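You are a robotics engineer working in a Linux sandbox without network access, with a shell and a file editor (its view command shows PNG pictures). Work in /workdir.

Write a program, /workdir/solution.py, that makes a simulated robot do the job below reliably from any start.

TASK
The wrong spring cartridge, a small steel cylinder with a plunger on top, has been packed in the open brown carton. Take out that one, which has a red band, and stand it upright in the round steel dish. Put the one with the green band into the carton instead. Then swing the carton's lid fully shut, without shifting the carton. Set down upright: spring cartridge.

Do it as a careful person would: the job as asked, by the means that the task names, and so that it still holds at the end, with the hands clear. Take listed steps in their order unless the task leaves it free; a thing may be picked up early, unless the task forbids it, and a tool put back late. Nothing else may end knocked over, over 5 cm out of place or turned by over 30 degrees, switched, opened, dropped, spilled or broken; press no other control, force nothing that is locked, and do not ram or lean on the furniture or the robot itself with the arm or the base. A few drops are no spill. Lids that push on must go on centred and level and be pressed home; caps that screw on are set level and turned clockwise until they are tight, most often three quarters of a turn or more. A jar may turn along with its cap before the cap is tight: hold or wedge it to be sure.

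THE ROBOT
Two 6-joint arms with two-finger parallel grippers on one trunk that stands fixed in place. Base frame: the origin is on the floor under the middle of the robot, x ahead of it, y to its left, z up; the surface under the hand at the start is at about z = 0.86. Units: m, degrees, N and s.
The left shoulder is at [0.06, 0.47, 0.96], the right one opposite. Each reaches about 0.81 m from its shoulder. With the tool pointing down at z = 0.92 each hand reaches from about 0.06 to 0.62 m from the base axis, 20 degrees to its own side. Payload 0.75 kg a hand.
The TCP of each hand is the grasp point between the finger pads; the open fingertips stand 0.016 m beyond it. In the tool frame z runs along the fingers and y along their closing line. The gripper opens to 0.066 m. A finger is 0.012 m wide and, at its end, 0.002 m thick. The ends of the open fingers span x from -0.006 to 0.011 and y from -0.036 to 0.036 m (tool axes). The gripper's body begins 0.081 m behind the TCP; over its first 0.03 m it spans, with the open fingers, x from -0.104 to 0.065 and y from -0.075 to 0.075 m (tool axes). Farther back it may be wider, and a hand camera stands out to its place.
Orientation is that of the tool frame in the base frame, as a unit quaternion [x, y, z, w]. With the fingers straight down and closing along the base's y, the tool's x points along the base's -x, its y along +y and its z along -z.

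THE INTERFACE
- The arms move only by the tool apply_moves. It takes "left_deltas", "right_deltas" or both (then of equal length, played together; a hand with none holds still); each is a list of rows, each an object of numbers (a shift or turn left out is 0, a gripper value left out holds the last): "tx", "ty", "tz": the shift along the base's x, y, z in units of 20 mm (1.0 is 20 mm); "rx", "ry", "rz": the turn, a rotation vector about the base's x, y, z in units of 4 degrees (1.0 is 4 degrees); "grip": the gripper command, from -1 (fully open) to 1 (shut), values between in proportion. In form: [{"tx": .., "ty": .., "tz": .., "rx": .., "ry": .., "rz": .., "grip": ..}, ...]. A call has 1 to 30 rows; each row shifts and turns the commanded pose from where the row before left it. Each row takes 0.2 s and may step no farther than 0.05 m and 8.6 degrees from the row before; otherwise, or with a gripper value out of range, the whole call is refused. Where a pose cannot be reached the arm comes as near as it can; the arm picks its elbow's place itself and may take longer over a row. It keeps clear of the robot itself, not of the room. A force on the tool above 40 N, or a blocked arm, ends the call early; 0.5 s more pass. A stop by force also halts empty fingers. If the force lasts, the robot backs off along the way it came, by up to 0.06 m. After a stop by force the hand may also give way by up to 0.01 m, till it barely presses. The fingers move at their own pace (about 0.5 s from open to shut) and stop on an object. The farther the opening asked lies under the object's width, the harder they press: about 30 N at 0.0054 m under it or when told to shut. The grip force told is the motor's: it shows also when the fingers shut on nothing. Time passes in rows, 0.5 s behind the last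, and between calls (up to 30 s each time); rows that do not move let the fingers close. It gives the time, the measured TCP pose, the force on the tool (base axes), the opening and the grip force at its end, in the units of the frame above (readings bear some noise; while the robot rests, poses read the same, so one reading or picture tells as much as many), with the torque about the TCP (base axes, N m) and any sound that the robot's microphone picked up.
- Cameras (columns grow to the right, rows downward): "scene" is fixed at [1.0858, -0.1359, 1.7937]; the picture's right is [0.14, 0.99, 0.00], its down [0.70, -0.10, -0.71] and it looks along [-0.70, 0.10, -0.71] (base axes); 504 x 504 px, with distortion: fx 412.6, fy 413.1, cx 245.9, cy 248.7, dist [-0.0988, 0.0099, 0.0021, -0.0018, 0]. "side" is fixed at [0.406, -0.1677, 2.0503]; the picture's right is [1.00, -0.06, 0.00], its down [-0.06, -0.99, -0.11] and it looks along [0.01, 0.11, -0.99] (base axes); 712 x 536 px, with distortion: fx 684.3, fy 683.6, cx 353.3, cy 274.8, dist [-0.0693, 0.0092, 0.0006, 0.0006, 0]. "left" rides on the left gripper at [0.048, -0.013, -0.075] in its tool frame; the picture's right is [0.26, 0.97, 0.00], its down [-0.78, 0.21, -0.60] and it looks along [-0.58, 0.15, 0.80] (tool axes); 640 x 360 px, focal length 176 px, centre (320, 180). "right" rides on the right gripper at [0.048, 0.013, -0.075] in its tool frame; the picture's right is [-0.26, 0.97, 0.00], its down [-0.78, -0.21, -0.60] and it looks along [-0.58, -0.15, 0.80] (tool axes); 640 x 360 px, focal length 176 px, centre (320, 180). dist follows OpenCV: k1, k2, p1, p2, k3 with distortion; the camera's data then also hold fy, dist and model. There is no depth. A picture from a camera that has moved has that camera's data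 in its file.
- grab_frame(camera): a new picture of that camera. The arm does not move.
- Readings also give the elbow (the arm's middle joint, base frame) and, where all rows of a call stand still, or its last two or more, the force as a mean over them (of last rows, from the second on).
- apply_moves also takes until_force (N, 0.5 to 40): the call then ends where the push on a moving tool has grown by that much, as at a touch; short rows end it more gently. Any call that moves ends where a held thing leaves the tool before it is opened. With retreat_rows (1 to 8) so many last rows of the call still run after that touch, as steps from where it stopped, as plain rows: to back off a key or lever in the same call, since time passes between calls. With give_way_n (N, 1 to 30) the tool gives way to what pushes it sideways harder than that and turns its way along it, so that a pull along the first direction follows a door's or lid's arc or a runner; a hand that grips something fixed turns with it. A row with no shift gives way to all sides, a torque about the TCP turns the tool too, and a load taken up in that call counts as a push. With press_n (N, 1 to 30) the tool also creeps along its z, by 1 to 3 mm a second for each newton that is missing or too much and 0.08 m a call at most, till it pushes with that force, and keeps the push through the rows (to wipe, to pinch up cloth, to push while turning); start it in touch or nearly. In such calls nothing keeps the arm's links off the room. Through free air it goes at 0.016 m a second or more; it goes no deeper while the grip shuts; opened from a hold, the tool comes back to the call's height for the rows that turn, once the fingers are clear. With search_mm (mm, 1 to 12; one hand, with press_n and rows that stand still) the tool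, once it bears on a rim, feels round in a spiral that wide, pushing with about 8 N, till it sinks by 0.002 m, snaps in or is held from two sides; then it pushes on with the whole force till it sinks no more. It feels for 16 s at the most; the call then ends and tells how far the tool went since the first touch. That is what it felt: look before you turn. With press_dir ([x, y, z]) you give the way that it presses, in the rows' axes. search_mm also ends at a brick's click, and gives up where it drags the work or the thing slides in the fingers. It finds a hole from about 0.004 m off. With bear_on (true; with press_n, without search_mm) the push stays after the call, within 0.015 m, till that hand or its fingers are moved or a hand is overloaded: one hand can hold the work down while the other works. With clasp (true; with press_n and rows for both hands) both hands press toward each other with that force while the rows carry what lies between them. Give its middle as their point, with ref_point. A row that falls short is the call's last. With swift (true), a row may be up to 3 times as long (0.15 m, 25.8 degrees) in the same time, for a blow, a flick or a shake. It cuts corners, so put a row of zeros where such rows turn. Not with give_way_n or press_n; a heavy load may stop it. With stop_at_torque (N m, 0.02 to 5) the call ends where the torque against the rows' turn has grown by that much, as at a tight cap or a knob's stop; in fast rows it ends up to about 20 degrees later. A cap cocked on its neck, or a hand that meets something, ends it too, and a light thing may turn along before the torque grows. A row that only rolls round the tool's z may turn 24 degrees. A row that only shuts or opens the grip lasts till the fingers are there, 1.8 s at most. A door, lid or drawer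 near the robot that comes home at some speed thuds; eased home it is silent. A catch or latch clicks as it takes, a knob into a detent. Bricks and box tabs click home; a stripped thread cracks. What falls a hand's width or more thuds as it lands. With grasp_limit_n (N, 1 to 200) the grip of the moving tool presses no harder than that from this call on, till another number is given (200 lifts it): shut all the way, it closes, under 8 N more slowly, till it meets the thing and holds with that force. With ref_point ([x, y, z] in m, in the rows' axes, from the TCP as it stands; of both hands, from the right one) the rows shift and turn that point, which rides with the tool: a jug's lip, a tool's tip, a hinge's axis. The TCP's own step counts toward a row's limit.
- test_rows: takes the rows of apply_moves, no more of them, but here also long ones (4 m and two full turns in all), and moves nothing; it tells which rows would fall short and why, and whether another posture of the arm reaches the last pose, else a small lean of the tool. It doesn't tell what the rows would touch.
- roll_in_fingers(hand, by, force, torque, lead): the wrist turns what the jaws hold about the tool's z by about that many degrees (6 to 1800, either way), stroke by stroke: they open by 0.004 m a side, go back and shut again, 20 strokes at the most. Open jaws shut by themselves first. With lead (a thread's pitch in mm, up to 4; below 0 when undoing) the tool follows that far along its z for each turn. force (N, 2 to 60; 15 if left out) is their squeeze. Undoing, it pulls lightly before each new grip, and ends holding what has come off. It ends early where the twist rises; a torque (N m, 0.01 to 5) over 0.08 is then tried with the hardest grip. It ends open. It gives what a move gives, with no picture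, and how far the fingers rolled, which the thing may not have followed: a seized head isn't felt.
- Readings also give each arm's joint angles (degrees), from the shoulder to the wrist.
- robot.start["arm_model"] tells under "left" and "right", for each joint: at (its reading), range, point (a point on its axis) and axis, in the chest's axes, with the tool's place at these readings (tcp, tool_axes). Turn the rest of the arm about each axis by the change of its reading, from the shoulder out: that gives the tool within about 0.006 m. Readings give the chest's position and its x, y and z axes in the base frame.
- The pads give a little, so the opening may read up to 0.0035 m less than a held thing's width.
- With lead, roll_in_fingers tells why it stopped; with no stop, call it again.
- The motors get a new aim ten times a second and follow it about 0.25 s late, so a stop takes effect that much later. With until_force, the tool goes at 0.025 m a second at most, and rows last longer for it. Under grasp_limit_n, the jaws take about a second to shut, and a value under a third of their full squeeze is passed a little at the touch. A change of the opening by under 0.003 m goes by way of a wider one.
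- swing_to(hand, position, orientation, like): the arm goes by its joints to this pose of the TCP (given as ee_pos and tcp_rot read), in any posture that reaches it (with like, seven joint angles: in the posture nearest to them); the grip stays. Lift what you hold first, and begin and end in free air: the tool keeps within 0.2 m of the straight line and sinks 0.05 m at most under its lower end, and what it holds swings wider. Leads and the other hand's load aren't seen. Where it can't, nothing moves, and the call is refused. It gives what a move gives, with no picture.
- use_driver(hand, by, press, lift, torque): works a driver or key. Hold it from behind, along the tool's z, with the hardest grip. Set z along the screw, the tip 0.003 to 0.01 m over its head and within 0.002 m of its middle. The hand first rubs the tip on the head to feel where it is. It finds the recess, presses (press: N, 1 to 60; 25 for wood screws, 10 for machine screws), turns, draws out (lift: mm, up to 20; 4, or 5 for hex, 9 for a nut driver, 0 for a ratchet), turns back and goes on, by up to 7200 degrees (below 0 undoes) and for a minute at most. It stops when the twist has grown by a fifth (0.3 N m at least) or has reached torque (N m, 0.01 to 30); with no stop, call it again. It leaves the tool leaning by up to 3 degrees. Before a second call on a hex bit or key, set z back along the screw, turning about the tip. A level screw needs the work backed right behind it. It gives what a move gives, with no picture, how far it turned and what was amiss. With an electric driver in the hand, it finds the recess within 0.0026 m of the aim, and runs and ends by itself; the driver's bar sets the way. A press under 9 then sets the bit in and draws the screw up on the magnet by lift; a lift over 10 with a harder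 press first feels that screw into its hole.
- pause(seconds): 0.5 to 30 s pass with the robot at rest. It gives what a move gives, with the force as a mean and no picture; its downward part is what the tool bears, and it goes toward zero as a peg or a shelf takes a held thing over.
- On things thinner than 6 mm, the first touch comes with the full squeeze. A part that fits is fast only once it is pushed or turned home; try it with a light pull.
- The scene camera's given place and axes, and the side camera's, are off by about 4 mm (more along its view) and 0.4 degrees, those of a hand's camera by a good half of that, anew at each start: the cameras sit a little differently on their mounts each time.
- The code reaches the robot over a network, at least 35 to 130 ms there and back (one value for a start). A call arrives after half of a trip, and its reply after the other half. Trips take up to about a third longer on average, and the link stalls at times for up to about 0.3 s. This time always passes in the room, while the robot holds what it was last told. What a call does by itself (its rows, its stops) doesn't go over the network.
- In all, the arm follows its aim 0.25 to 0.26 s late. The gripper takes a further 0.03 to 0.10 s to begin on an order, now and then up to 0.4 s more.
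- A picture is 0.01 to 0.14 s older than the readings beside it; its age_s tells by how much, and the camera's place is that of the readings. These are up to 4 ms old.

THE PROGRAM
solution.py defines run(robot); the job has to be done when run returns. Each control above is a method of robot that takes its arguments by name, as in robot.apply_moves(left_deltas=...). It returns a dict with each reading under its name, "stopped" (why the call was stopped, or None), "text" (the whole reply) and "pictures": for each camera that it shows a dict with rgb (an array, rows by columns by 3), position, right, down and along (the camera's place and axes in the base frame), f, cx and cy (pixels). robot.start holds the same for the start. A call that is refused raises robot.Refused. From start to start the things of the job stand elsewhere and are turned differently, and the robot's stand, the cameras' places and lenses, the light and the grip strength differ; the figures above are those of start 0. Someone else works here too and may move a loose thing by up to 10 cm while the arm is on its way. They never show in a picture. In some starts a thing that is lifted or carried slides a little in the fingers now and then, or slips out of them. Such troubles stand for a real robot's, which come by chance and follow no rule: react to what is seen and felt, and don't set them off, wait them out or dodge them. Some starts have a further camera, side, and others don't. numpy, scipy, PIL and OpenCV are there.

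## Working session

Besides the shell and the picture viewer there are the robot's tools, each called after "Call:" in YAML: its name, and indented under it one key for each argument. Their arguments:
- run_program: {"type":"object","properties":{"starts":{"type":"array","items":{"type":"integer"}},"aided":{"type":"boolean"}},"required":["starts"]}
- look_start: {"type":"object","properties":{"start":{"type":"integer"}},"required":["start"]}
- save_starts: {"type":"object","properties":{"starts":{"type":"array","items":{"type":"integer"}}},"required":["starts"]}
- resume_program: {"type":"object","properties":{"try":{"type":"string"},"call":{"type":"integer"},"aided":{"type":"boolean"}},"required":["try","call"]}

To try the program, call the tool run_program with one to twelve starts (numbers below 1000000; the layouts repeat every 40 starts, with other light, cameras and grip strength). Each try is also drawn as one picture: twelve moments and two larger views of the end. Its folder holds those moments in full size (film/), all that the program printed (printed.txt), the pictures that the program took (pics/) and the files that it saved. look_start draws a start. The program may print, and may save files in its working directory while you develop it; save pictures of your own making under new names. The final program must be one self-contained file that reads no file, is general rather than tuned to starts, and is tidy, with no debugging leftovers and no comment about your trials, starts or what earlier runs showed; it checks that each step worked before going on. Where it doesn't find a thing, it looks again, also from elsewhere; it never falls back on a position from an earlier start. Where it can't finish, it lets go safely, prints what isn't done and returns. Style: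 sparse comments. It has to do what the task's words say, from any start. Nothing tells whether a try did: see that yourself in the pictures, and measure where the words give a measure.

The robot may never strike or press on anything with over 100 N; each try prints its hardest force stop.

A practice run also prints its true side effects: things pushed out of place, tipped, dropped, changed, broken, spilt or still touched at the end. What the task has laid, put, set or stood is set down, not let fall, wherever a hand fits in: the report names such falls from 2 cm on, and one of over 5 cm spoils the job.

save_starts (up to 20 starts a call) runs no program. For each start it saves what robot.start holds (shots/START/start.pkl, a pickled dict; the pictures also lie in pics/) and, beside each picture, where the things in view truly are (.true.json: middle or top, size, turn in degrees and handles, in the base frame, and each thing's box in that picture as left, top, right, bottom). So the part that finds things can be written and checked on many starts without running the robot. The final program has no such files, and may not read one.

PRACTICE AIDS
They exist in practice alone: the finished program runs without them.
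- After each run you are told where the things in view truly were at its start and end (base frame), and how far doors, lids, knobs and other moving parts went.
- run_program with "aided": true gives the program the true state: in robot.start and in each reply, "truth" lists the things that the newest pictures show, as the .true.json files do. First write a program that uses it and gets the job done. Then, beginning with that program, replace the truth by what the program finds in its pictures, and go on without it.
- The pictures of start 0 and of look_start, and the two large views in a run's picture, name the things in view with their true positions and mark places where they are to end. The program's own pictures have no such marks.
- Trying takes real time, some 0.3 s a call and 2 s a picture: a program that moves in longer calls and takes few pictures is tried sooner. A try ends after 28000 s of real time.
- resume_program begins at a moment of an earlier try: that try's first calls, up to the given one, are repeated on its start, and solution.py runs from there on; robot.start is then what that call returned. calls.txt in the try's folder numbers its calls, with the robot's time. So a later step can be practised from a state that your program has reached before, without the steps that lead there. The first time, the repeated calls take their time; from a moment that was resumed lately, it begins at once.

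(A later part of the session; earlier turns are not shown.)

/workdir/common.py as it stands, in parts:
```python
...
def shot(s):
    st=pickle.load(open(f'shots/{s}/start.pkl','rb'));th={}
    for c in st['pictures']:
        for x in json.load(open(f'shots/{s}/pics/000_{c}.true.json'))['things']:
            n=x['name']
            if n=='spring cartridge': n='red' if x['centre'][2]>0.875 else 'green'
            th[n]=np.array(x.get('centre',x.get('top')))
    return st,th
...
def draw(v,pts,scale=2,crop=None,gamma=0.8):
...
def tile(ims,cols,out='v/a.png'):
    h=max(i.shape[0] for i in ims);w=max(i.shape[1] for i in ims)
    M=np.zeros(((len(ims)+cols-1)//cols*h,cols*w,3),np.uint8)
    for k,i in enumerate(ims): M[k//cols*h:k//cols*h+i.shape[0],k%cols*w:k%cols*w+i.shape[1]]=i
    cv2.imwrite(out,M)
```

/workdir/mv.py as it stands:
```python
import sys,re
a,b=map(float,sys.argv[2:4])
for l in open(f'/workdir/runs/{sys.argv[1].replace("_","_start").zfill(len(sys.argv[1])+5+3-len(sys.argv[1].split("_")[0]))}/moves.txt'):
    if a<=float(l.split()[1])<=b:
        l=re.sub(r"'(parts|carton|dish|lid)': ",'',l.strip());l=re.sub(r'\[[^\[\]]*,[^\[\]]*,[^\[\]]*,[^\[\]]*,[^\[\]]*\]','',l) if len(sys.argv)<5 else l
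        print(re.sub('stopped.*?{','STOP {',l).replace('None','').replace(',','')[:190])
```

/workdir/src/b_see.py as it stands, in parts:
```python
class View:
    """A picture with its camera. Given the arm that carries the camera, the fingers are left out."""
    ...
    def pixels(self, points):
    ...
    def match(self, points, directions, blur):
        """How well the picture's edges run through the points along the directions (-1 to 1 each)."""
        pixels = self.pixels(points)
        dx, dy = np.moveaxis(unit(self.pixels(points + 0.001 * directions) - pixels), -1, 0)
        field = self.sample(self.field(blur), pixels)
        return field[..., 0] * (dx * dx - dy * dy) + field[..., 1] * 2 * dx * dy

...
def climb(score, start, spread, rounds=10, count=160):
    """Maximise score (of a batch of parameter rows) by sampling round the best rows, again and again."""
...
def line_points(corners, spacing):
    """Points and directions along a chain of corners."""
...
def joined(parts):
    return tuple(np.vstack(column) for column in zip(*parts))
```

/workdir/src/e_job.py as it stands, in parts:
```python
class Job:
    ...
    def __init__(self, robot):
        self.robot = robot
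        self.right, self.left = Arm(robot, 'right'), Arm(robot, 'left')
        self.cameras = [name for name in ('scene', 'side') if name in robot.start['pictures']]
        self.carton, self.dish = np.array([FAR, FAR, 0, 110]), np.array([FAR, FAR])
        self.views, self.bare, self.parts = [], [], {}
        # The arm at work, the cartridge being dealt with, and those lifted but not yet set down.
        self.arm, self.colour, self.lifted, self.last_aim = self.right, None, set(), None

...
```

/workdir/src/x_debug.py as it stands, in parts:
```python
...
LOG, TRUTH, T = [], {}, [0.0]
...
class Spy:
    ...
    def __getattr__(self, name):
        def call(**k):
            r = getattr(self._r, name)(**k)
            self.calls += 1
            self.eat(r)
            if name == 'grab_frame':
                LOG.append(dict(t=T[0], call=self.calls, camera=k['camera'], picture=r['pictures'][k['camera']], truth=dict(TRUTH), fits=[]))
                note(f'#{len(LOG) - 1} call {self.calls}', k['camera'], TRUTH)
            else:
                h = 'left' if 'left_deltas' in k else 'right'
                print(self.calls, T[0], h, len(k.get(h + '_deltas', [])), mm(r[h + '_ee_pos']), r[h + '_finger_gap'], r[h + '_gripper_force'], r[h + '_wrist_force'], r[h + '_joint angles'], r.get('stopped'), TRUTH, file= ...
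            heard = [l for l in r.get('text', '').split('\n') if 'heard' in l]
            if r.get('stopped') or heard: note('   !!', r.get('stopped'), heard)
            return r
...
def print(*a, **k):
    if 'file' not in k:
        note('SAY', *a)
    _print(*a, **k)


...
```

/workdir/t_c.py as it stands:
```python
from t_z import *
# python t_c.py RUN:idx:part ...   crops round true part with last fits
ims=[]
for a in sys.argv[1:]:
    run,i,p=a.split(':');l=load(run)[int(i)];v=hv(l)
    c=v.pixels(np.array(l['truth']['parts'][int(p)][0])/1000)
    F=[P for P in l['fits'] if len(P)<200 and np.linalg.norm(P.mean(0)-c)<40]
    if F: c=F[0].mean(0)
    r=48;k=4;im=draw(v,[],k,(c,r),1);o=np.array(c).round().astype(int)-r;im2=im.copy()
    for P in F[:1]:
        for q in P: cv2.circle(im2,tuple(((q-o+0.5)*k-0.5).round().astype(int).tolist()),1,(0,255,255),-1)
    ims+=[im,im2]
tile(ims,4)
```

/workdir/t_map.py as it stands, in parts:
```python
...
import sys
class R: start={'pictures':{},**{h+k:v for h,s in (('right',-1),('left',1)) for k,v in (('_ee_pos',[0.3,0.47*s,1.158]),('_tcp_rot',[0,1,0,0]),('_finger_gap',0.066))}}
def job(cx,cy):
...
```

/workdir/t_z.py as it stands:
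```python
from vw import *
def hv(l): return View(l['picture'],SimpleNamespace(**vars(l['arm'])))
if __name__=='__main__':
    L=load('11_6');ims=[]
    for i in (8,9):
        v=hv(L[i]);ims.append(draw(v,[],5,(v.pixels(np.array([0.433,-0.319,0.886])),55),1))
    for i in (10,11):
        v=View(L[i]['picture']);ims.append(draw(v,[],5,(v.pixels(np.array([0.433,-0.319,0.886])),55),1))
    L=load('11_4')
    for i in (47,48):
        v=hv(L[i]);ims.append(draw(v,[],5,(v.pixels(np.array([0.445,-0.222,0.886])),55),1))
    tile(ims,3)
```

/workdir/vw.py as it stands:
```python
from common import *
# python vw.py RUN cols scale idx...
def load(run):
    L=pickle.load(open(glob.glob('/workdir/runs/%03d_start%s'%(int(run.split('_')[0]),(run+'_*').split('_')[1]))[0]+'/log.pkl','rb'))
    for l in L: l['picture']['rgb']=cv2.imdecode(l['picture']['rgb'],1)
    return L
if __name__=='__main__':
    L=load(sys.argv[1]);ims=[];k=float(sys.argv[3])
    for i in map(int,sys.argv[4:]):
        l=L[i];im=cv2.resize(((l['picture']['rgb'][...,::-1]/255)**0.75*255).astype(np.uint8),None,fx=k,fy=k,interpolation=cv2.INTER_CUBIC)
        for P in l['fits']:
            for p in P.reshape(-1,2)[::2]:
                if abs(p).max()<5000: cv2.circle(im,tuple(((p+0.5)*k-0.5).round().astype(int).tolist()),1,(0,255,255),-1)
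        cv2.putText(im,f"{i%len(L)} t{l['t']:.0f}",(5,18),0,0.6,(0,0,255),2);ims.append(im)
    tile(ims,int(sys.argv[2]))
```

View /workdir/v/a.png

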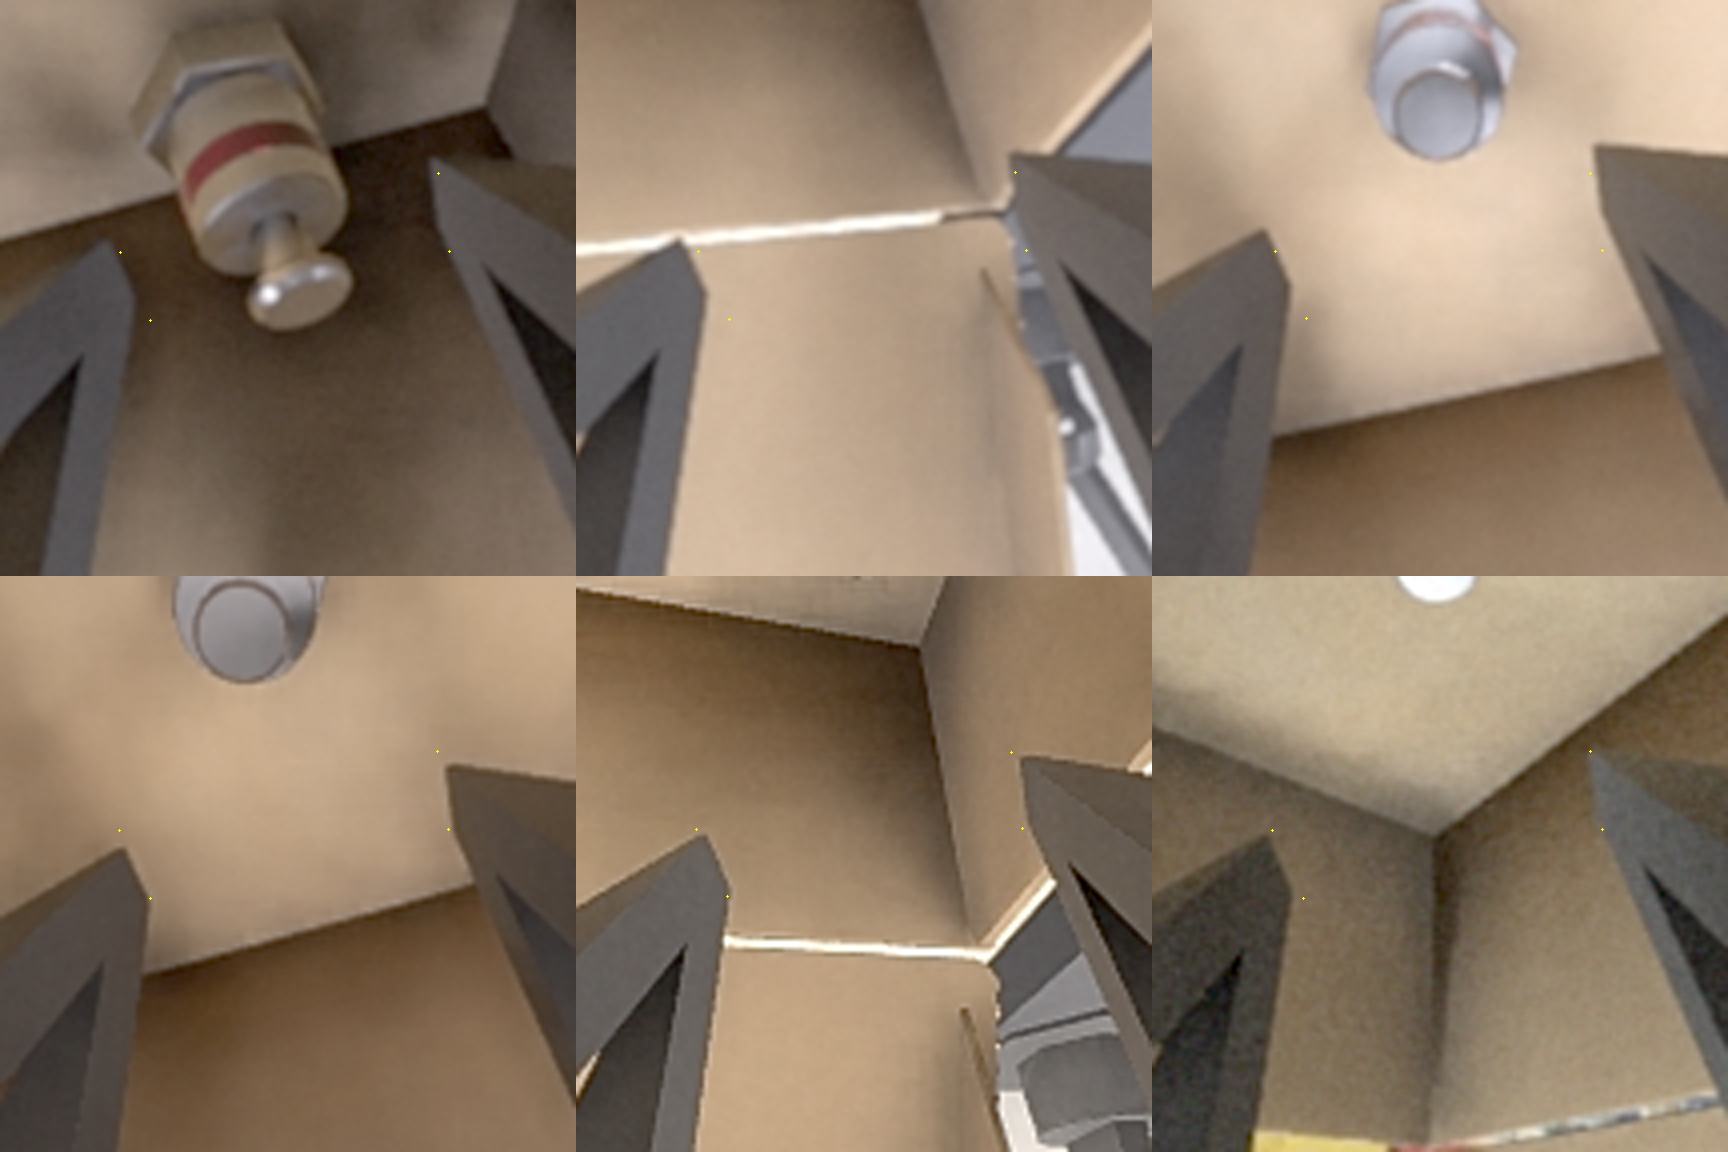

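```bash
cd /workdir && cat > t_fg2.py <<'E'
from t_z import *
from scipy.optimize import minimize
def edges(q,gap):
    lo,hi,lo2,hi2,t0,t1=q
    out=[]
    for s in (-1,1):
        g=gap*500
        out+= [line_points(np.array(c)/1000,0.002) for c in ([(lo2,s*g,-14),(lo,s*g,16),(hi,s*g,16)],[(hi,s*(g+t0),16),(hi2,s*(g+t1),-14)])]
    return joined(out)
V=[]
for s in range(40):
    st,_=shot(s)
    for h in ('right','left'):
        v=View(st['pictures'][h]);p=np.array(st[h+'_ee_pos']);A=Rotation.from_quat(st[h+'_tcp_rot']).as_matrix()
        V.append((v,p,A,st[h+'_finger_gap'],f'{s}{h[0]}'))
def fit(e,q,blurs=((2,2.5),(0.7,0.8),(0,0.3))):
    v,p,A,g,n=e;P,D=edges(q,g);r=np.zeros(3)
    for b,sp in blurs:
        r,f=climb(lambda R:v.match((P+R[:,None])@A.T+p,D@A.T,b).mean(1),r,np.ones(3)*sp/1000,6,100)
    return r,f
if __name__=='__main__':
    q=np.array([-3,8,-13,15,1,12.])
    for it in range(4):
        F=[fit(e,q) for e in V];R=np.array([f[0] for f in F]);S=np.array([f[1] for f in F]);ok=S>np.quantile(S,0.4)
        m=R[ok].mean(0)*(1,0,1);print(q,'mean',R[ok].mean(0)*1e3,'sd',R[ok].std(0)*1e3,'fit',np.quantile(S,[0,.1,.5,.9]))
        def c(q):
            t=0
            for e,r,o in zip(V,R,ok):
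                if o:
                    P,D=edges(q,e[3]);t-=e[0].match(((P+r)@e[2].T+e[1])[None],D@e[2].T,0.7).mean()
            return t/ok.sum()
        q=minimize(c,q,method='Nelder-Mead',options=dict(maxfev=150,initial_simplex=np.vstack([q,q+np.eye(6)*1.5]))).x
    ims=[]
    for k in (0,1,20,21,40,61):
        v,p,A,g,n=V[k];P=(edges(q,g)[0]+R[k])@A.T+p;print(n,R[k]*1e3,S[k]);ims.append(draw(v,[P],2,(v.pixels(P).mean(0),140),0.6)[140:420])
    tile(ims,2)
E
OMP_NUM_THREADS=1 python t_fg2.py
```

```text
[ -3.   8. -13.  15.   1.  12.] mean [ 2.44 -0.35 -7.13] sd [2.02 1.65 3.52] fit [0.46 0.49 0.55 0.61]
[-4.18  7.96 -9.89 14.85  1.34 11.82] mean [ 2.12 -0.65 -5.76] sd [1.81 1.81 2.66] fit [0.54 0.57 0.64 0.71]
[-3.8   6.95 -9.15 15.11  4.38 10.63] mean [ 1.79 -0.62 -4.27] sd [1.85 1.79 2.41] fit [0.57 0.61 0.69 0.77]
[-3.11  6.79 -8.51 14.85  4.4  10.96] mean [ 1.65 -0.61 -2.96] sd [1.87 1.7  2.38] fit [0.61 0.64 0.73 0.8 ]
0r [ 2.11  3.09 -0.04] 0.7425213836726289
0l [ 3.33  0.36 -5.2 ] 0.7864475041653046
10r [ 3.87  0.95 -3.07] 0.6838592158179349
10l [ 2.88 -0.43 -5.92] 0.8293375183448259
20r [ 1.43 -0.8  -3.69] 0.6415095925242824
30l [ 2.17 -1.58 -5.13] 0.7769290726183055
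```

View /workdir/v/a.png

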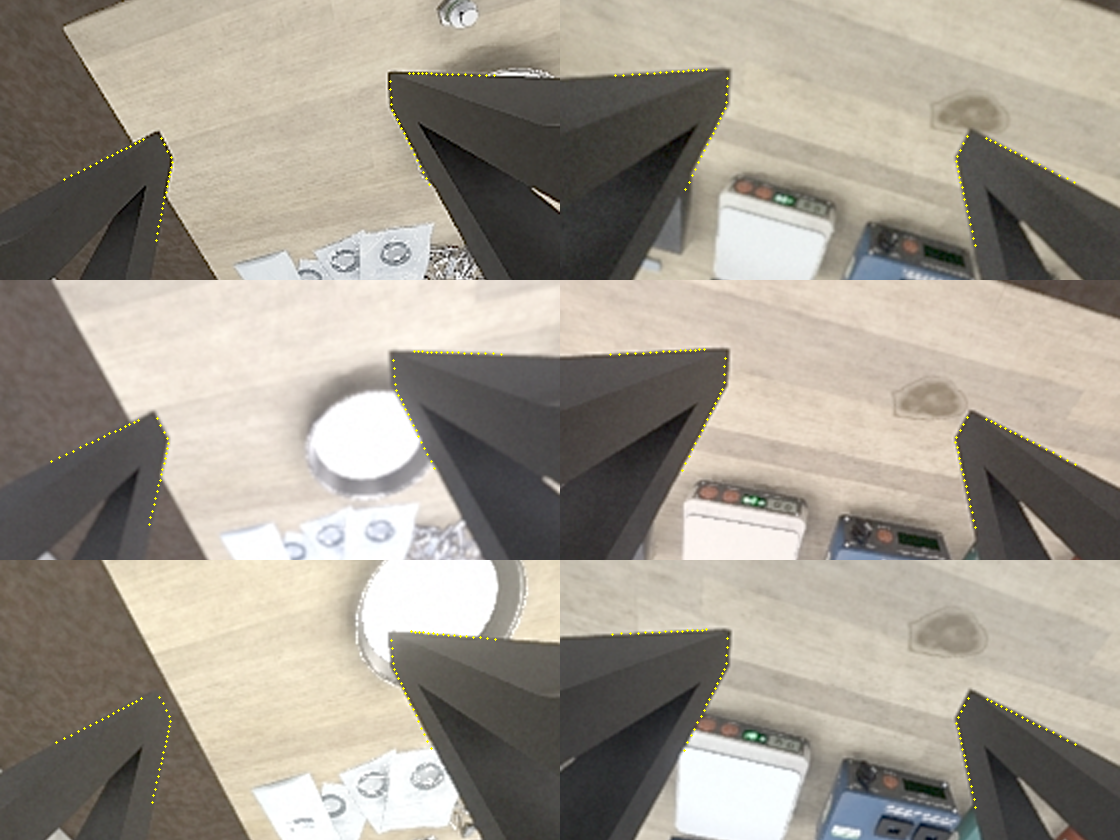

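```bash
cd /workdir && cat > t_fg3.py <<'E'
from t_z import *
from scipy.optimize import minimize
def edges(q,gap):
    lo,hi,lo2,hi2,t0,t1,z,ge=q
    out=[]
    for s in (-1,1):
        g=gap*500+ge
        for a,b,n in (((lo2,s*g,-14),(lo,s*g,z),12),((lo,s*g,z),(hi,s*g,z),8),((hi,s*(g+t0),z),(hi2,s*(g+t1),-14),12)):
            out.append(line_points(np.array([a,b])/1000,np.linalg.norm(np.subtract(a,b))/1000/n))
    return joined(out)
G=[]
for run in '14_3 14_12 14_10 14_1 14_9 14_8 14_20 13_10 13_3 13_12 13_4 12_0 12_6'.split():
    L=[l for l in load(run) if l['camera']=='right'];g=[]
    for lo,hi in ((0.06,0.07),(0.04,0.05),(0.012,0.025)):
        for l in [l for l in L if lo<l['arm'].gap<hi][:2]:
            a=l['arm'];v=View(l['picture']);g.append((v,a.position-a.shift,a.twist.T@a.axes,a.gap))
    G.append((run,g))
def sc(g,q,R,b):
    t=0
    for v,p,A,gap in g:
        P,D=edges(q,gap);t=t+v.match((P+R[:,None])@A.T+p,D@A.T,b).mean(1)
    return t/len(g)
def fit(g,q,r=np.zeros(3),blurs=((2,2.5),(0.7,0.8),(0,0.3))):
    for b,sp in blurs: r,f=climb(lambda R:sc(g,q,R,b),r,np.ones(3)*sp/1000,6,80)
    return r,f
q=np.array([-2,8,-7.5,16,3,10,14,0.])
R=np.array([fit(g,q)[0] for _,g in G])
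for it in range(3):
    x=np.r_[q,R.ravel()*1e3]
    def c(x):
        R=x[8:].reshape(-1,3)/1e3
        return -np.mean([sc(g,x[:8],r[None],0.7)[0] for (_,g),r in zip(G,R)])+0.01*(R.mean(0)**2).sum()*1e6*0.1
    x=minimize(c,x,method='L-BFGS-B',options=dict(eps=0.1,maxiter=12)).x
    q,R=x[:8],x[8:].reshape(-1,3)/1e3;print(q,R.mean(0)*1e3,R.std(0)*1e3,c(x),flush=True)
for (n,g),r in zip(G,R):
    print(n,r*1e3,' | '.join('%s %.2f'%((f[0]*1e3).round(1),f[1]) for f in [fit([e],q) for e in g[::2]]))
E
OMP_NUM_THREADS=1 timeout 570 python t_fg3.py
```

```text
[-2.89  5.84 -7.87 14.82  4.59 12.81 18.61  1.38] [-0.2  -0.14 -0.17] [1.98 0.85 1.85] -0.7719263893060626
[-2.57  5.92 -7.9  14.8   4.59 12.94 18.57  1.33] [-0.22 -0.13 -0.14] [1.98 0.86 1.85] -0.7728253096045967
[-2.57  5.92 -7.9  14.8   4.59 12.94 18.57  1.33] [-0.22 -0.13 -0.14] [1.98 0.86 1.85] -0.7728253096045967
14_3 [-3.57  0.04  1.98] [-2.9 -0.5  1.2] 0.76 | [-3.9  0.4  2.6] 0.68 | [-5.6 -0.3  7.7] 0.51
14_12 [-2.14 -0.07 -2.02] [-1.7 -0.2 -2. ] 0.75 | [-2.8 -0.3 -0.1] 0.65 | [  0.9   1.2 -11.4] 0.58
14_10 [ 1.94 -0.35  0.12] [ 1.5 -0.6  0.3] 0.72 | [2.4 0.7 0.7] 0.68 | [ 3.8 -0.1 -5.4] 0.56
14_1 [-0.84 -0.78 -0.65] [-0.6 -0.5 -0.7] 0.72 | [-1.1 -0.5  0.3] 0.70 | [ 1.7 -0.  -8. ] 0.60
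14_9 [ 1.8   0.02 -3.56] [ 2.  -0.  -4.5] 0.74 | [ 1.6  0.4 -3.2] 0.71 | [ 0.1 -0.8  1.8] 0.65
14_8 [ 2.45  0.15 -2.34] [ 2.7 -0.2 -2.7] 0.72 | [ 2.3  0.4 -0.8] 0.62 | [ 3.7  0.9 -7.4] 0.62
14_20 [-0.86 -1.35 -1.57] [-0.3 -1.3 -0.9] 0.73 | [-1.5 -1.1 -0.7] 0.67 | [ 0.9 -0.9 -6.9] 0.55
13_10 [ 2.06 -0.16  0.79] [ 1.6 -0.6  0.3] 0.72 | [2.6 0.3 0.7] 0.61
13_3 [-3.12  0.17  1.09] [-2.8 -0.2  0.9] 0.76 | [-3.5  0.8  1.7] 0.67 | [ 0.5  2.1 -8.1] 0.55
13_12 [-2.1  -0.02 -1.25] [-1.4 -0.1 -1.6] 0.75 | [-2.3  0.6 -2.2] 0.70
13_4 [-0.21 -0.82  0.72] [-0.1 -0.4  1.3] 0.70 | [ 0.7 -2.1  1.5] 0.69 | [ 0.3 -0.2 -2. ] 0.53
12_0 [0.95 2.39 2.72] [0.2 3.  3.1] 0.73 | [1.3 2.4 4.7] 0.64 | [ 5.6  2.9 -9.5] 0.55
12_6 [ 0.74 -0.95  2.12] [ 0.7 -0.7  2.2] 0.70 | [ 0.3 -1.3  3.7] 0.54 | [ 2.4 -1.1 -2.4] 0.52
```

```bash
cd /workdir; python br.py 14_10 123 136 | grep -v 'route\|way'; python br.py 14_10 250 301 | grep -v 'route\|way'; python mv.py 14_10 72 78; sed -n 44,50p runs/014_start10/calls.txt | cut -c1-200
```

```text
 123.4 #20 call 78 right {[([431, -31, 876], 0), ([474, -287, 873], 0)], [504, -416], [500, -98, -1.0], 110.4}
 123.4    at [440 -58 961] want [441 -59 955][94 32 13] dz -2 E [ 0.5 -3.2  0.4] gap 0.0462
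 123.4    hand [0 1 0] [-0.4 -0.   0.2] 0.71
 123.4    cart [436 -37 884] moved [ 0 -4  3] axis [ 2. -6. 57.] fit 0.69 red 0.38
 128.7 #21 call 83 right {[([431, -31, 876], 0), ([474, -287, 873], 0)], [504, -416], [500, -98, -1.0], 114.3}
 128.7    at [438 -40 909] want [439 -40 912][99 32 11] dz -2 E [ 0.1 -3.2  0.7] gap 0.0462
 128.7    hand [-2  3 -3] [-0.5 -0.7 -0.4] 0.91
 128.7    cart [436 -37 879] moved [ 1 -2 -2] axis [ 0. -1. 57.] fit 0.67 red 0.4
 130.5 #22 call 85 right {[([431, -31, 876], 0), ([474, -287, 873], 0)], [504, -416], [500, -98, -1.0], 114.3}
 130.5    at [438 -40 908] want [439 -42 909][99 32 11] dz -5 E [-0.4 -3.9  0.3] gap 0.0462
 130.5    hand [0 0 0] [0.3 0.7 0.8] 0.95
 130.5    cart [436 -37 879] moved [0 0 0] axis [ 0. -1. 57.] fit 0.68 red 0.39
 132.8 grip 0 0.0 [440 -42 909]
 134.3 grip 0.046 0.0462 [440 -42 909]
 134.3 SAY Trying again: the fingers missed the cartridge.
 134.3 BEGIN survey

 251.1 #36 call 166 right {[([426, -30, 876], 0), ([474, -287, 873], 0)], [504, -416], [497, -99, -2.0], 117.5}
 251.1    at [438 -69 958] want [439 -69 953][118  37   4] dz -3 E [-2.  -0.5  2.6] gap 0.0462
 251.1    hand [-4 -4  0] [ 0.7 -1.   0.2] 0.86
 251.1    cart [429 -36 880] moved [3 2 1] axis [ 3. -3. 57.] fit 0.68 red 0.46
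 262.4    reach off 5 [-1  1  5] [431 -42 909][113  40   0]
 262.4 #37 call 177 right {[([421, -29, 876], 0), ([474, -287, 873], 0)], [504, -416], [491, -100, -3.0], 119.1}
 262.4    at [430 -41 914] want [431 -42 909][113  40   0] dz -3 E [-1.3 -1.5  2.9] gap 0.0462
 262.4    hand [ 1  0 -1] [-0.2 -2.  -0.2] 0.87
 262.4    cart [427 -35 880] moved [-1  1  0] axis [-2.  1. 57.] fit 0.68 red 0.48
 268.1 #38 call 183 right {[([423, -26, 876], 0), ([474, -287, 873], 0)], [504, -416], [492, -97, -3.0], 120.1}
 268.1    at [430 -39 910] want [430 -41 909][113  40   0] dz -4 E [-1.6 -3.5  2.6] gap 0.0462
 268.1    hand [ 0 -3  0] [0.2 0.8 0.9] 0.93
 268.1    cart [428 -31 879] moved [1 4 0] axis [ 1. -4. 57.] fit 0.66 red 0.47
 270.4 grip 0 0.0125 [430 -39 911]
 270.4 BEGIN put
 270.4    drop dish 20 [ 503 -428  921][114  41   0]
 270.4    drop dish 20 [ 503 -428  921][114  41   0]
 293.5 #39 call 204 right {[([496, -415, 1019], 2), ([474, -287, 873], 0)], [504, -416], [492, -97, -3.0], 120.2}
 293.5    at [ 502 -427 1057] want [ 503 -428 1056][109  41   0] dz -4 E [-1.4 -2.7  3.5] gap 0.0129
 293.5    hand [  1 -53   5] [ 9.4  2.9 -0. ] 0.73
 293.5 SAY Trying again: the dish is not where it was.
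 293.5 BEGIN survey
 293.5 #40 call 205 scene {[([496, -415, 1019], 2), ([474, -287, 873], 0)], [504, -416], [492, -97, -3.0], 120.2}
 293.5 #41 call 206 side {[([496, -415, 1019], 2), ([474, -287, 873], 0)], [504, -416], [492, -97, -3.0], 120.2}
 293.5 carton [ 490 -100] [ -3.5 120. ] 0.75
 293.5 dish [ 500 -421] 0.68
 293.5 BEGIN put
 293.5    drop dish 20 [ 502 -429  921][109  41   0]
 293.5    drop dish 20 [ 502 -429  921][109  41   0]
 300.1 #42 call 211 right {[([498, -415, 1017], 2), ([474, -287, 873], 0)], [504, -416], [492, -97, -3.0], 120.2}
 300.1    at [ 504 -428 1055] want [ 502 -429 1056][109  41   0] dz -4 E [-1.4 -2.7  3.5] gap 0.0129
 300.1    hand [ -9 -44   7] [ 7.5  0.5 -0. ] 0.75
 300.1 SAY Trying again: the dish is not where it was.
 300.1 BEGIN survey
 300.1 #43 call 212 scene {[([498, -415, 1017], 2), ([474, -287, 873], 0)], [504, -416], [492, -97, -3.0], 120.2}
 300.1 #44 call 213 side {[([498, -415, 1017], 2), ([474, -287, 873], 0)], [504, -416], [492, -97, -3.0], 120.2}
 300.1 carton [490 -99] [ -3.6 120. ] 0.75
 300.1 dish [ 500 -421] 0.68
 300.1 BEGIN put
 300.1    drop dish 20 [ 503 -429  921][109  41   0]
 300.1    drop dish 20 [ 503 -429  921][109  41   0]

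43 73.1 right 3 [441 -50 909] 0.0459 0.1 [-17.1 -13.3 -0.1]   {[([436 -38 876] 0) ([474 -287 873] 0)] [504 -416] [500 -100 0.0] 110.1}
44 74.0 right 2 [444 -48 912] 0.0459 0.0 [-18.0 -13.5 -1.2]   {[([436 -38 876] 0) ([474 -287 873] 0)] [504 -416] [500 -100 0.0] 110.1}
46 76.2 right 3 [445 -49 912] 0.0 26.1 [-13.6 -9.6 -0.3]   {[([431 -31 876] 0) ([474 -287 873] 0)] [504 -416] [500 -98 -1.0] 110.4}
47 77.5 right 3 [446 -49 912] 0.0462 0.1 [-13.6 -9.2 0.4]   {[([431 -31 876] 0) ([474 -287 873] 0)] [504 -416] [500 -98 -1.0] 110.4}
44 74.0 s apply_moves
45 74.1 s grab_frame
46 76.2 s apply_moves
47 77.5 s apply_moves
48 78.8 s apply_moves
49 79.9 s apply_moves
50 80.9 s apply_moves
```

```bash
cd /workdir && cat > solution.py <<'E'
import numpy as np, cv2
def run(robot):
    ims=[]
    for g in (0.046,0.034,0.026,0.02,0.014,0.006):
        r=robot.apply_moves(right_deltas=[{'grip':1-2*g/0.066},{'tx':0.0},{'tx':0.0}])
        p=robot.grab_frame(camera='right')
        print(g,r['right_finger_gap'],r['right_gripper_force'],[(t['centre'],t['tilt']) for t in p['truth'] if t['name']=='spring cartridge'][:1])
        im=np.asarray(p['pictures']['right']['rgb'])[100:260,240:400,::-1]
        ims.append(cv2.resize(((im/255)**0.6*255).astype(np.uint8),None,fx=3,fy=3,interpolation=cv2.INTER_CUBIC))
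    cv2.imwrite('seq.png',np.vstack([np.hstack(ims[:3]),np.hstack(ims[3:])]))
E
```

```text
(no output)
```

Call:
resume_program:
  try: "014_start10"
  call: 45
  aided: true

```text
start 10: the program ran to its end; ended at 83 s after 12 calls; force stops 0; side effects: spring cartridge plunger is still touched; picture: runs/015_start10/film.png
truly, at the start (base frame, m): spring cartridge middle [0.5, -0.099, 0.876], turned -90.0 degrees; dish top [0.504, -0.416, 0.874], turned 23.0 degrees; spring cartridge middle [0.474, -0.287, 0.873], turned 151.0 degrees; parts carton middle [0.5, -0.1, 0.916], turned 0.0 degrees; carton lid middle [0.5, 0.011, 1.054], turned to 110.1 degrees (shut 0.0, open 175.0); steel parts dish middle [0.504, -0.416, 0.881], turned 23.0 degrees; cartridge plunger middle [0.474, -0.287, 0.892], slid to -0.0 (shut 0.0, open 0.009); tare key middle [0.57, 0.396, 0.888], slid to -0.0 (shut 0.0, open 0.002); sample key middle [0.57, 0.37, 0.888], slid to -0.0 (shut 0.0, open 0.002); tester power switch middle [0.578, 0.57, 0.895], turned to -35.0 degrees (shut -35.0, open 35.0); gauge spindle middle [0.639, 0.235, 0.998], slid to -0.0 (shut 0.0, open 0.03)
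truly, at the end (base frame, m): spring cartridge middle [0.435, -0.032, 0.877], turned -92.0 degrees; dish top [0.504, -0.416, 0.874], turned 23.0 degrees; spring cartridge middle [0.474, -0.287, 0.873], turned 151.0 degrees; parts carton middle [0.5, -0.099, 0.916], turned 0.0 degrees; carton lid middle [0.5, 0.012, 1.054], turned to 110.2 degrees (shut 0.0, open 175.0); cartridge plunger middle [0.435, -0.032, 0.896], slid to -0.0 (shut 0.0, open 0.009); carton tuck flap middle [0.5, 0.028, 1.128], turned to -4.0 degrees (shut -4.0, open 35.0); cartridge plunger middle [0.474, -0.287, 0.892], slid to -0.0 (shut 0.0, open 0.009); lifting lever middle [0.629, 0.171, 1.044], turned to 0.0 degrees (shut 0.0, open 30.0); bagged adjusting bolt middle [0.723, -0.238, 0.865], turned -7.0 degrees; bagged guide strips middle [0.756, -0.181, 0.864], turned 14.0 degrees; gauge spindle middle [0.639, 0.235, 0.998], slid to -0.0 (shut 0.0, open 0.03); height gauge middle [0.665, 0.235, 0.967], turned -90.0 degrees; long adjusting screw middle [0.708, -0.306, 0.866], turned -33.0 degrees; socket screw middle [0.77, -0.218, 0.862], turned 157.0 degrees; round spring post middle [0.728, -0.284, 0.862], turned -174.0 degrees
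truly, parts that move: carton lid turns from 0 (shut) to 175 (open) degrees: 110.1 at the start, 110.1 to 110.2 on the way, 110.2 at the end; cartridge plunger slides from 0 (shut) to 9 (open) mm: -0 at the start, -0 to -0 on the way, -0 at the end; tare key slides from 0 (shut) to 2 (open) mm: -0 at the start, -0 to -0 on the way, -0 at the end; sample key slides from 0 (shut) to 2 (open) mm: -0 at the start, -0 to -0 on the way, -0 at the end; tester power switch turns from -35 (shut) to 35 (open) degrees: -35 at the start, -35 to -35 on the way, -35 at the end; gauge spindle slides from 0 (shut) to 30 (open) mm: -0 at the start, -0 to -0 on the way, -0 at the end; carton tuck flap turns from -4 (shut) to 35 (open) degrees: -4 at the start, -4 to -4 on the way, -4 at the end; lifting lever turns from 0 (shut) to 30 (open) degrees: 0 at the start, 0 to 0 on the way, 0 at the end
0.046 0.0459 0.0 [([0.436, -0.038, 0.876], 0)]
0.034 0.034 0.1 [([0.436, -0.038, 0.876], 0)]
0.026 0.0261 0.1 [([0.436, -0.038, 0.876], 0)]
0.02 0.0201 0.1 [([0.436, -0.038, 0.876], 0)]
0.014 0.0139 0.2 [([0.436, -0.033, 0.877], 0)]
0.006 0.0056 0.5 [([0.435, -0.032, 0.877], 2)]
```

View /workdir/runs/015_start10/seq.png

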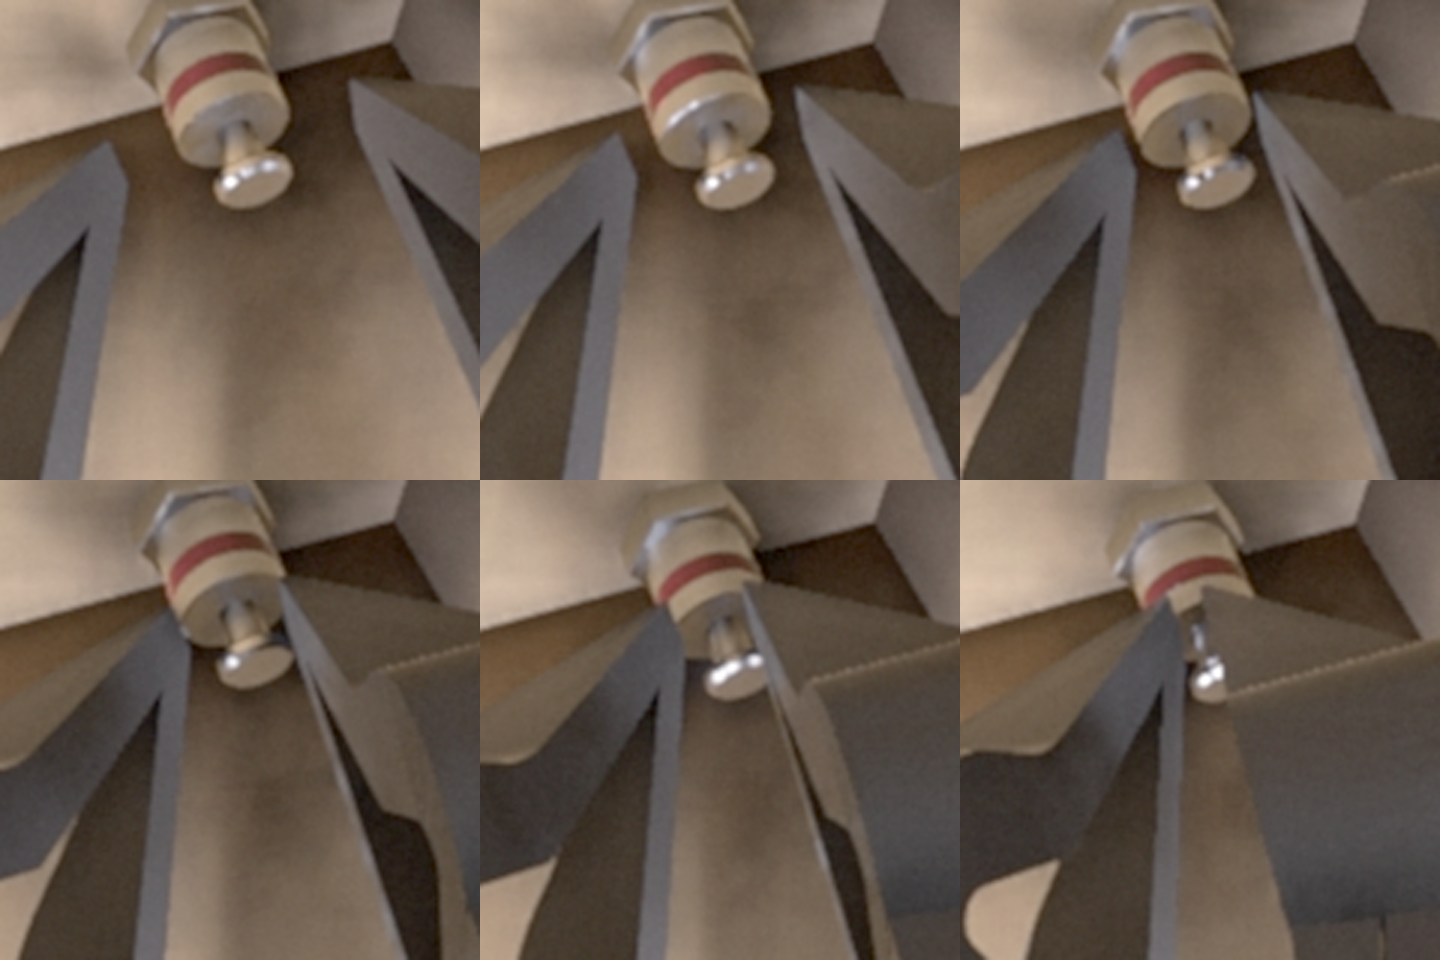

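```bash
cd /workdir && python br.py 14_8 66 141 | grep -v 'route\|way\|grasp' | cut -c1-125 | sed 's/{.*//' | head -90; python br.py 14_5 19 31
```

```text
  73.2 touch -2 load ([0, 0, 18], 4)
  74.5 grip 0.046 0.046 [ 434 -350  903]
  74.5 BEGIN survey
  80.7 #13 call 58 scene 
  80.7 #14 call 59 side 
  80.7 carton [498 -47] [ -0.1 108. ] 0.75
  80.7 dish [ 432 -353] 0.76
  85.2 #15 call 61 right 
  85.2    at [ 354 -376 1031] want [ 354 -376 1037][18 32  0] dz -2 E [ 3.5  2.4 -5. ] gap 0.046
  85.2    hand [1 3 3] [2.3 0.5 0. ] 0.79
  85.2    spots [[422, -280]]
  85.2    cart [ 434 -353  880] moved [ -1  -3 -10] axis [-10.  -2.  56.] fit 0.32 red 0.0
  85.2    cart [ 422 -282  871] moved [ 0 -3 -5] axis [-0. -9. 56.] fit 0.18 red 0.0
  85.2    cart [ 442 -351  875] moved [-25   5 -15] axis [ 6.  2. 57.] fit 0.35 red 0.07
  85.2    cart [ 440 -351  877] moved [-13 -23 -13] axis [ 5.  3. 57.] fit 0.34 red 0.07
  85.2    cart [ 415 -310  886] moved [-9 12 -4] axis [ 52.  18. -13.] fit 0.21 red 0.0
  85.2    cart [ 416 -357  889] moved [ 16 -17  -1] axis [-13.  -7.  55.] fit 0.28 red 0.0
  85.2    cart [ 426 -355  895] moved [26 16  5] axis [ 1. -0. 57.] fit 0.33 red 0.06
  85.2    cart [ 429 -401  894] moved [  6 -11   4] axis [ 55.   3. -14.] fit 0.16 red 0.0
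  85.2    cart [ 467 -388  904] moved [14 -5 14] axis [ 50.  25. -13.] fit 0.16 red 0.0
  85.2    spots [[418, -164]]
  94.0 #16 call 64 right 
  94.0    at [ 352 -217 1024] want [ 353 -220 1023][41 32  0] dz 2 E [ 5.8  3.1 -4.9] gap 0.046
  94.0    hand [ -7 -10   0] [-0.  0.  0.] 0.58
  94.0    spots [[422, -157]]
  94.0    cart [ 417 -159  882] moved [-1  5  6] axis [-1. -1. 57.] fit 0.52 red -0.12
  94.0    cart [ 418 -158  881] moved [-4 -1  5] axis [-2. -2. 57.] fit 0.52 red -0.12
  98.5 #17 call 66 right 
  98.5    at [ 424 -439 1035] want [ 427 -441 1037][87 32  0] dz 1 E [ 5.8  3.1 -4.9] gap 0.046
  98.5    hand [1 4 6] [-0.7 -2.3  0. ] 0.79
  98.5    spots []
  98.5    cart [ 428 -363  870] moved [ -4  -8 -20] axis [-1. -6. 57.] fit 0.23 red 0.0
  98.5    cart [ 475 -368  888] moved [ 9 -8 -2] axis [ 14.  54. -14.] fit 0.16 red 0.0
  98.5    cart [ 454 -351  871] moved [  2 -19 -19] axis [-1. -3. 57.] fit 0.16 red -0.0
  98.5    cart [ 431 -347  875] moved [  8 -22 -15] axis [-0.  5. 57.] fit 0.3 red 0.06
  98.5    cart [ 412 -339  896] moved [13  5  6] axis [ 27.  47. -16.] fit 0.21 red 0.0
  98.5    cart [ 384 -367  893] moved [-15   7   3] axis [ -5.  55. -13.] fit 0.15 red 0.0
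  98.5    cart [ 423 -381  896] moved [ 1 13  6] axis [ 25.  49. -14.] fit 0.24 red 0.02
  98.5    cart [ 469 -377  902] moved [17  9 12] axis [ 12.  54. -14.] fit 0.18 red 0.0
 108.1 #18 call 69 right 
 108.1    at [ 444  -97 1026] want [ 443  -97 1026][44 32  0] dz 8 E [ 5.2  0.8 -4.8] gap 0.046
 108.1    hand [ 6 13 -4] [-2.9  2.1 -1.1] 0.64
 108.1    spots [[407, 9]]
 108.1    cart [530 -25 898] moved [25 13 19] axis [-9. 56. -5.] fit 0.1 red 0.0
 108.1    cart [408  22 888] moved [ 2 13  9] axis [57. -1.  1.] fit 0.21 red 0.0
 113.9 #19 call 71 scene 
 113.9 #20 call 72 side 
 113.9    spots [[418, -164]]
 119.0 #21 call 74 right 
 119.0    at [ 447 -248 1020] want [ 448 -244 1023][111  32   0] dz 4 E [ 2.3  2.7 -6.1] gap 0.046
 119.0    hand [-13  21   0] [ 0. -0.  0.] 0.39
 119.0    spots [[422, -187]]
 119.0    cart [ 419 -174  871] moved [  1 -10  -5] axis [-0.  2. 57.] fit 0.49 red -0.17
 119.0    cart [ 420 -178  877] moved [-2  9  1] axis [ 2. -0. 57.] fit 0.49 red -0.17
 127.1 #22 call 76 right 
 127.1    at [ 378 -292 1036] want [ 379 -290 1037][-53  32   0] dz 4 E [ 2.3  2.7 -6.1] gap 0.046
 127.1    hand [ -7 -16  -9] [ 2.7  0.7 -0. ] 0.79
 127.1    spots [[449, -424]]
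 127.1    cart [ 437 -343  889] moved [ 7 16 -1] axis [ 1. -5. 57.] fit 0.41 red 0.13
 127.1    cart [ 447 -423  873] moved [-2  1 -3] axis [ 45. -31. -16.] fit 0.15 red -0.0
 127.1    cart [ 441 -350  880] moved [-31  -6 -10] axis [-2.  1. 57.] fit 0.4 red 0.12
 127.1    cart [ 464 -302  885] moved [ 5 15 -5] axis [ 48. -30.  -8.] fit 0.18 red 0.0
 127.1    cart [ 431 -335  901] moved [  2 -25  11] axis [ 1. -5. 57.] fit 0.41 red 0.13
 127.1    cart [ 427 -330  899] moved [22 -1  9] axis [-2.  0. 57.] fit 0.29 red -0.01
 127.1    cart [ 425 -361  905] moved [20 -2 15] axis [ 43. -31. -20.] fit 0.21 red 0.0
 127.1    cart [ 434 -372  893] moved [5 6 3] axis [ 43. -30. -22.] fit 0.2 red 0.0
 127.1    cart [ 442 -350  879] moved [-17  21 -11] axis [-2. -3. 57.] fit 0.37 red 0.12
 127.1 found red [ 435 -341  892] [ 0.  0. 10.] 0.41
 127.1 BEGIN survey
 135.2 #23 call 78 scene 
 135.2 #24 call 79 side 
 135.2 carton [498 -47] [ -0.1 108. ] 0.76
 135.2 dish [ 432 -353] 0.76
 140.9 #25 call 81 right 
 140.9    at [ 353 -234 1028] want [ 353 -232 1023][39 32  0] dz -5 E [ 4.9  3.6 -6.1] gap 0.046
 140.9    hand [-5  4  0] [ 0. -0.  0.] 0.64
 140.9    spots [[415, -168]]
 140.9    cart [ 416 -164  875] moved [-4 13 -1] axis [-4. -2. 57.] fit 0.51 red -0.12
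 140.9    cart [ 415 -165  877] moved [0 3 1] axis [-4. -3. 57.] fit 0.49 red -0.12
 140.9 found green [ 416 -164  876] [ 0.  0. 10.] 0.51
 140.9 choose ('r', 'body', 'carton', np.int64(9))
 140.9 BEGIN pick

  19.1 #4 call 10 right {[([550, 51, 876], 0), ([357, -235, 873], 0)], [553, -142], [550, 50, 0.0], 110.1}
  19.1    at [ 494  -23 1026] want [ 494  -24 1026][46 32  0] dz 2 E [-3.1 -2.7 -0.3] gap 0.066
  19.1    hand [0 2 1] [-0.9  0.1 -0.3] 0.7
  19.1    spots [[567, 45], [540, 24]]
  19.1    cart [553  36 880] moved [ 0 -2  1] axis [-1.  3. 57.] fit 0.68 red 0.35
  19.1 found red [554  37 879] [ 0.  0. 10.] 0.68
  19.1    grasp right 0.0 -19 [550  33 891][46 34  0]
  19.1    grasp left 0.0 -99 [547  36 890][ 0 40  1]
  19.1    grasp right 0.018 -7 [548  35 909][ 48  36 -13]
  19.1    grasp left 0.018 -107 [546  36 907][ 1 47  0]
  19.1    grasp right 0.0 -16 [546  35 890][10 47  0]
  19.1    grasp left 0.0 -3 [549  36 891][ 1 32  1]
  19.1    grasp right 0.018 -11 [548  35 909][ 48  36 -13]
  19.1    grasp left 0.018 -2 [548  36 909][ 2 36  0]
  19.1    grasp left 0.0 -3 [549  36 891][ 1 32  1]
  19.1 choose ('l', 'body', 'stand', np.int64(-3))
  19.1 BEGIN pick
  26.2 grip 0.046 0.046 [ 300  470 1158]
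  26.2    grasp left 0.0 -3 [549  36 891][ 1 32  1]
  26.2    way [549  36 891][ 1 32  1] [ 540   29 1026][-19  38  -1] [ 3  4  4 10 16 20 20 20 20 20]
  26.2    route right [ 301 -470 1158][0 0 0] 18 20
  30.8 SAY Trying again: there is no clear way.
  30.8 BEGIN survey
  30.8 #5 call 13 scene {[([550, 51, 876], 0), ([357, -235, 873], 0)], [553, -142], [550, 50, 0.0], 110.1}
  30.8 #6 call 14 side {[([550, 51, 876], 0), ([357, -235, 873], 0)], [553, -142], [550, 50, 0.0], 110.1}
  30.8 carton [543  49] [  0.3 110. ] 0.74
  30.8 dish [ 545 -144] 0.81
  30.8    route right [ 484  -14 1026][36 32  0] 18 20
```

```bash
cd /workdir && python t_c.py 14_8:15:0 14_8:17:0 14_8:22:0 14_8:16:1 14_8:12:0 14_8:11:0
```

```text
(no output)
```

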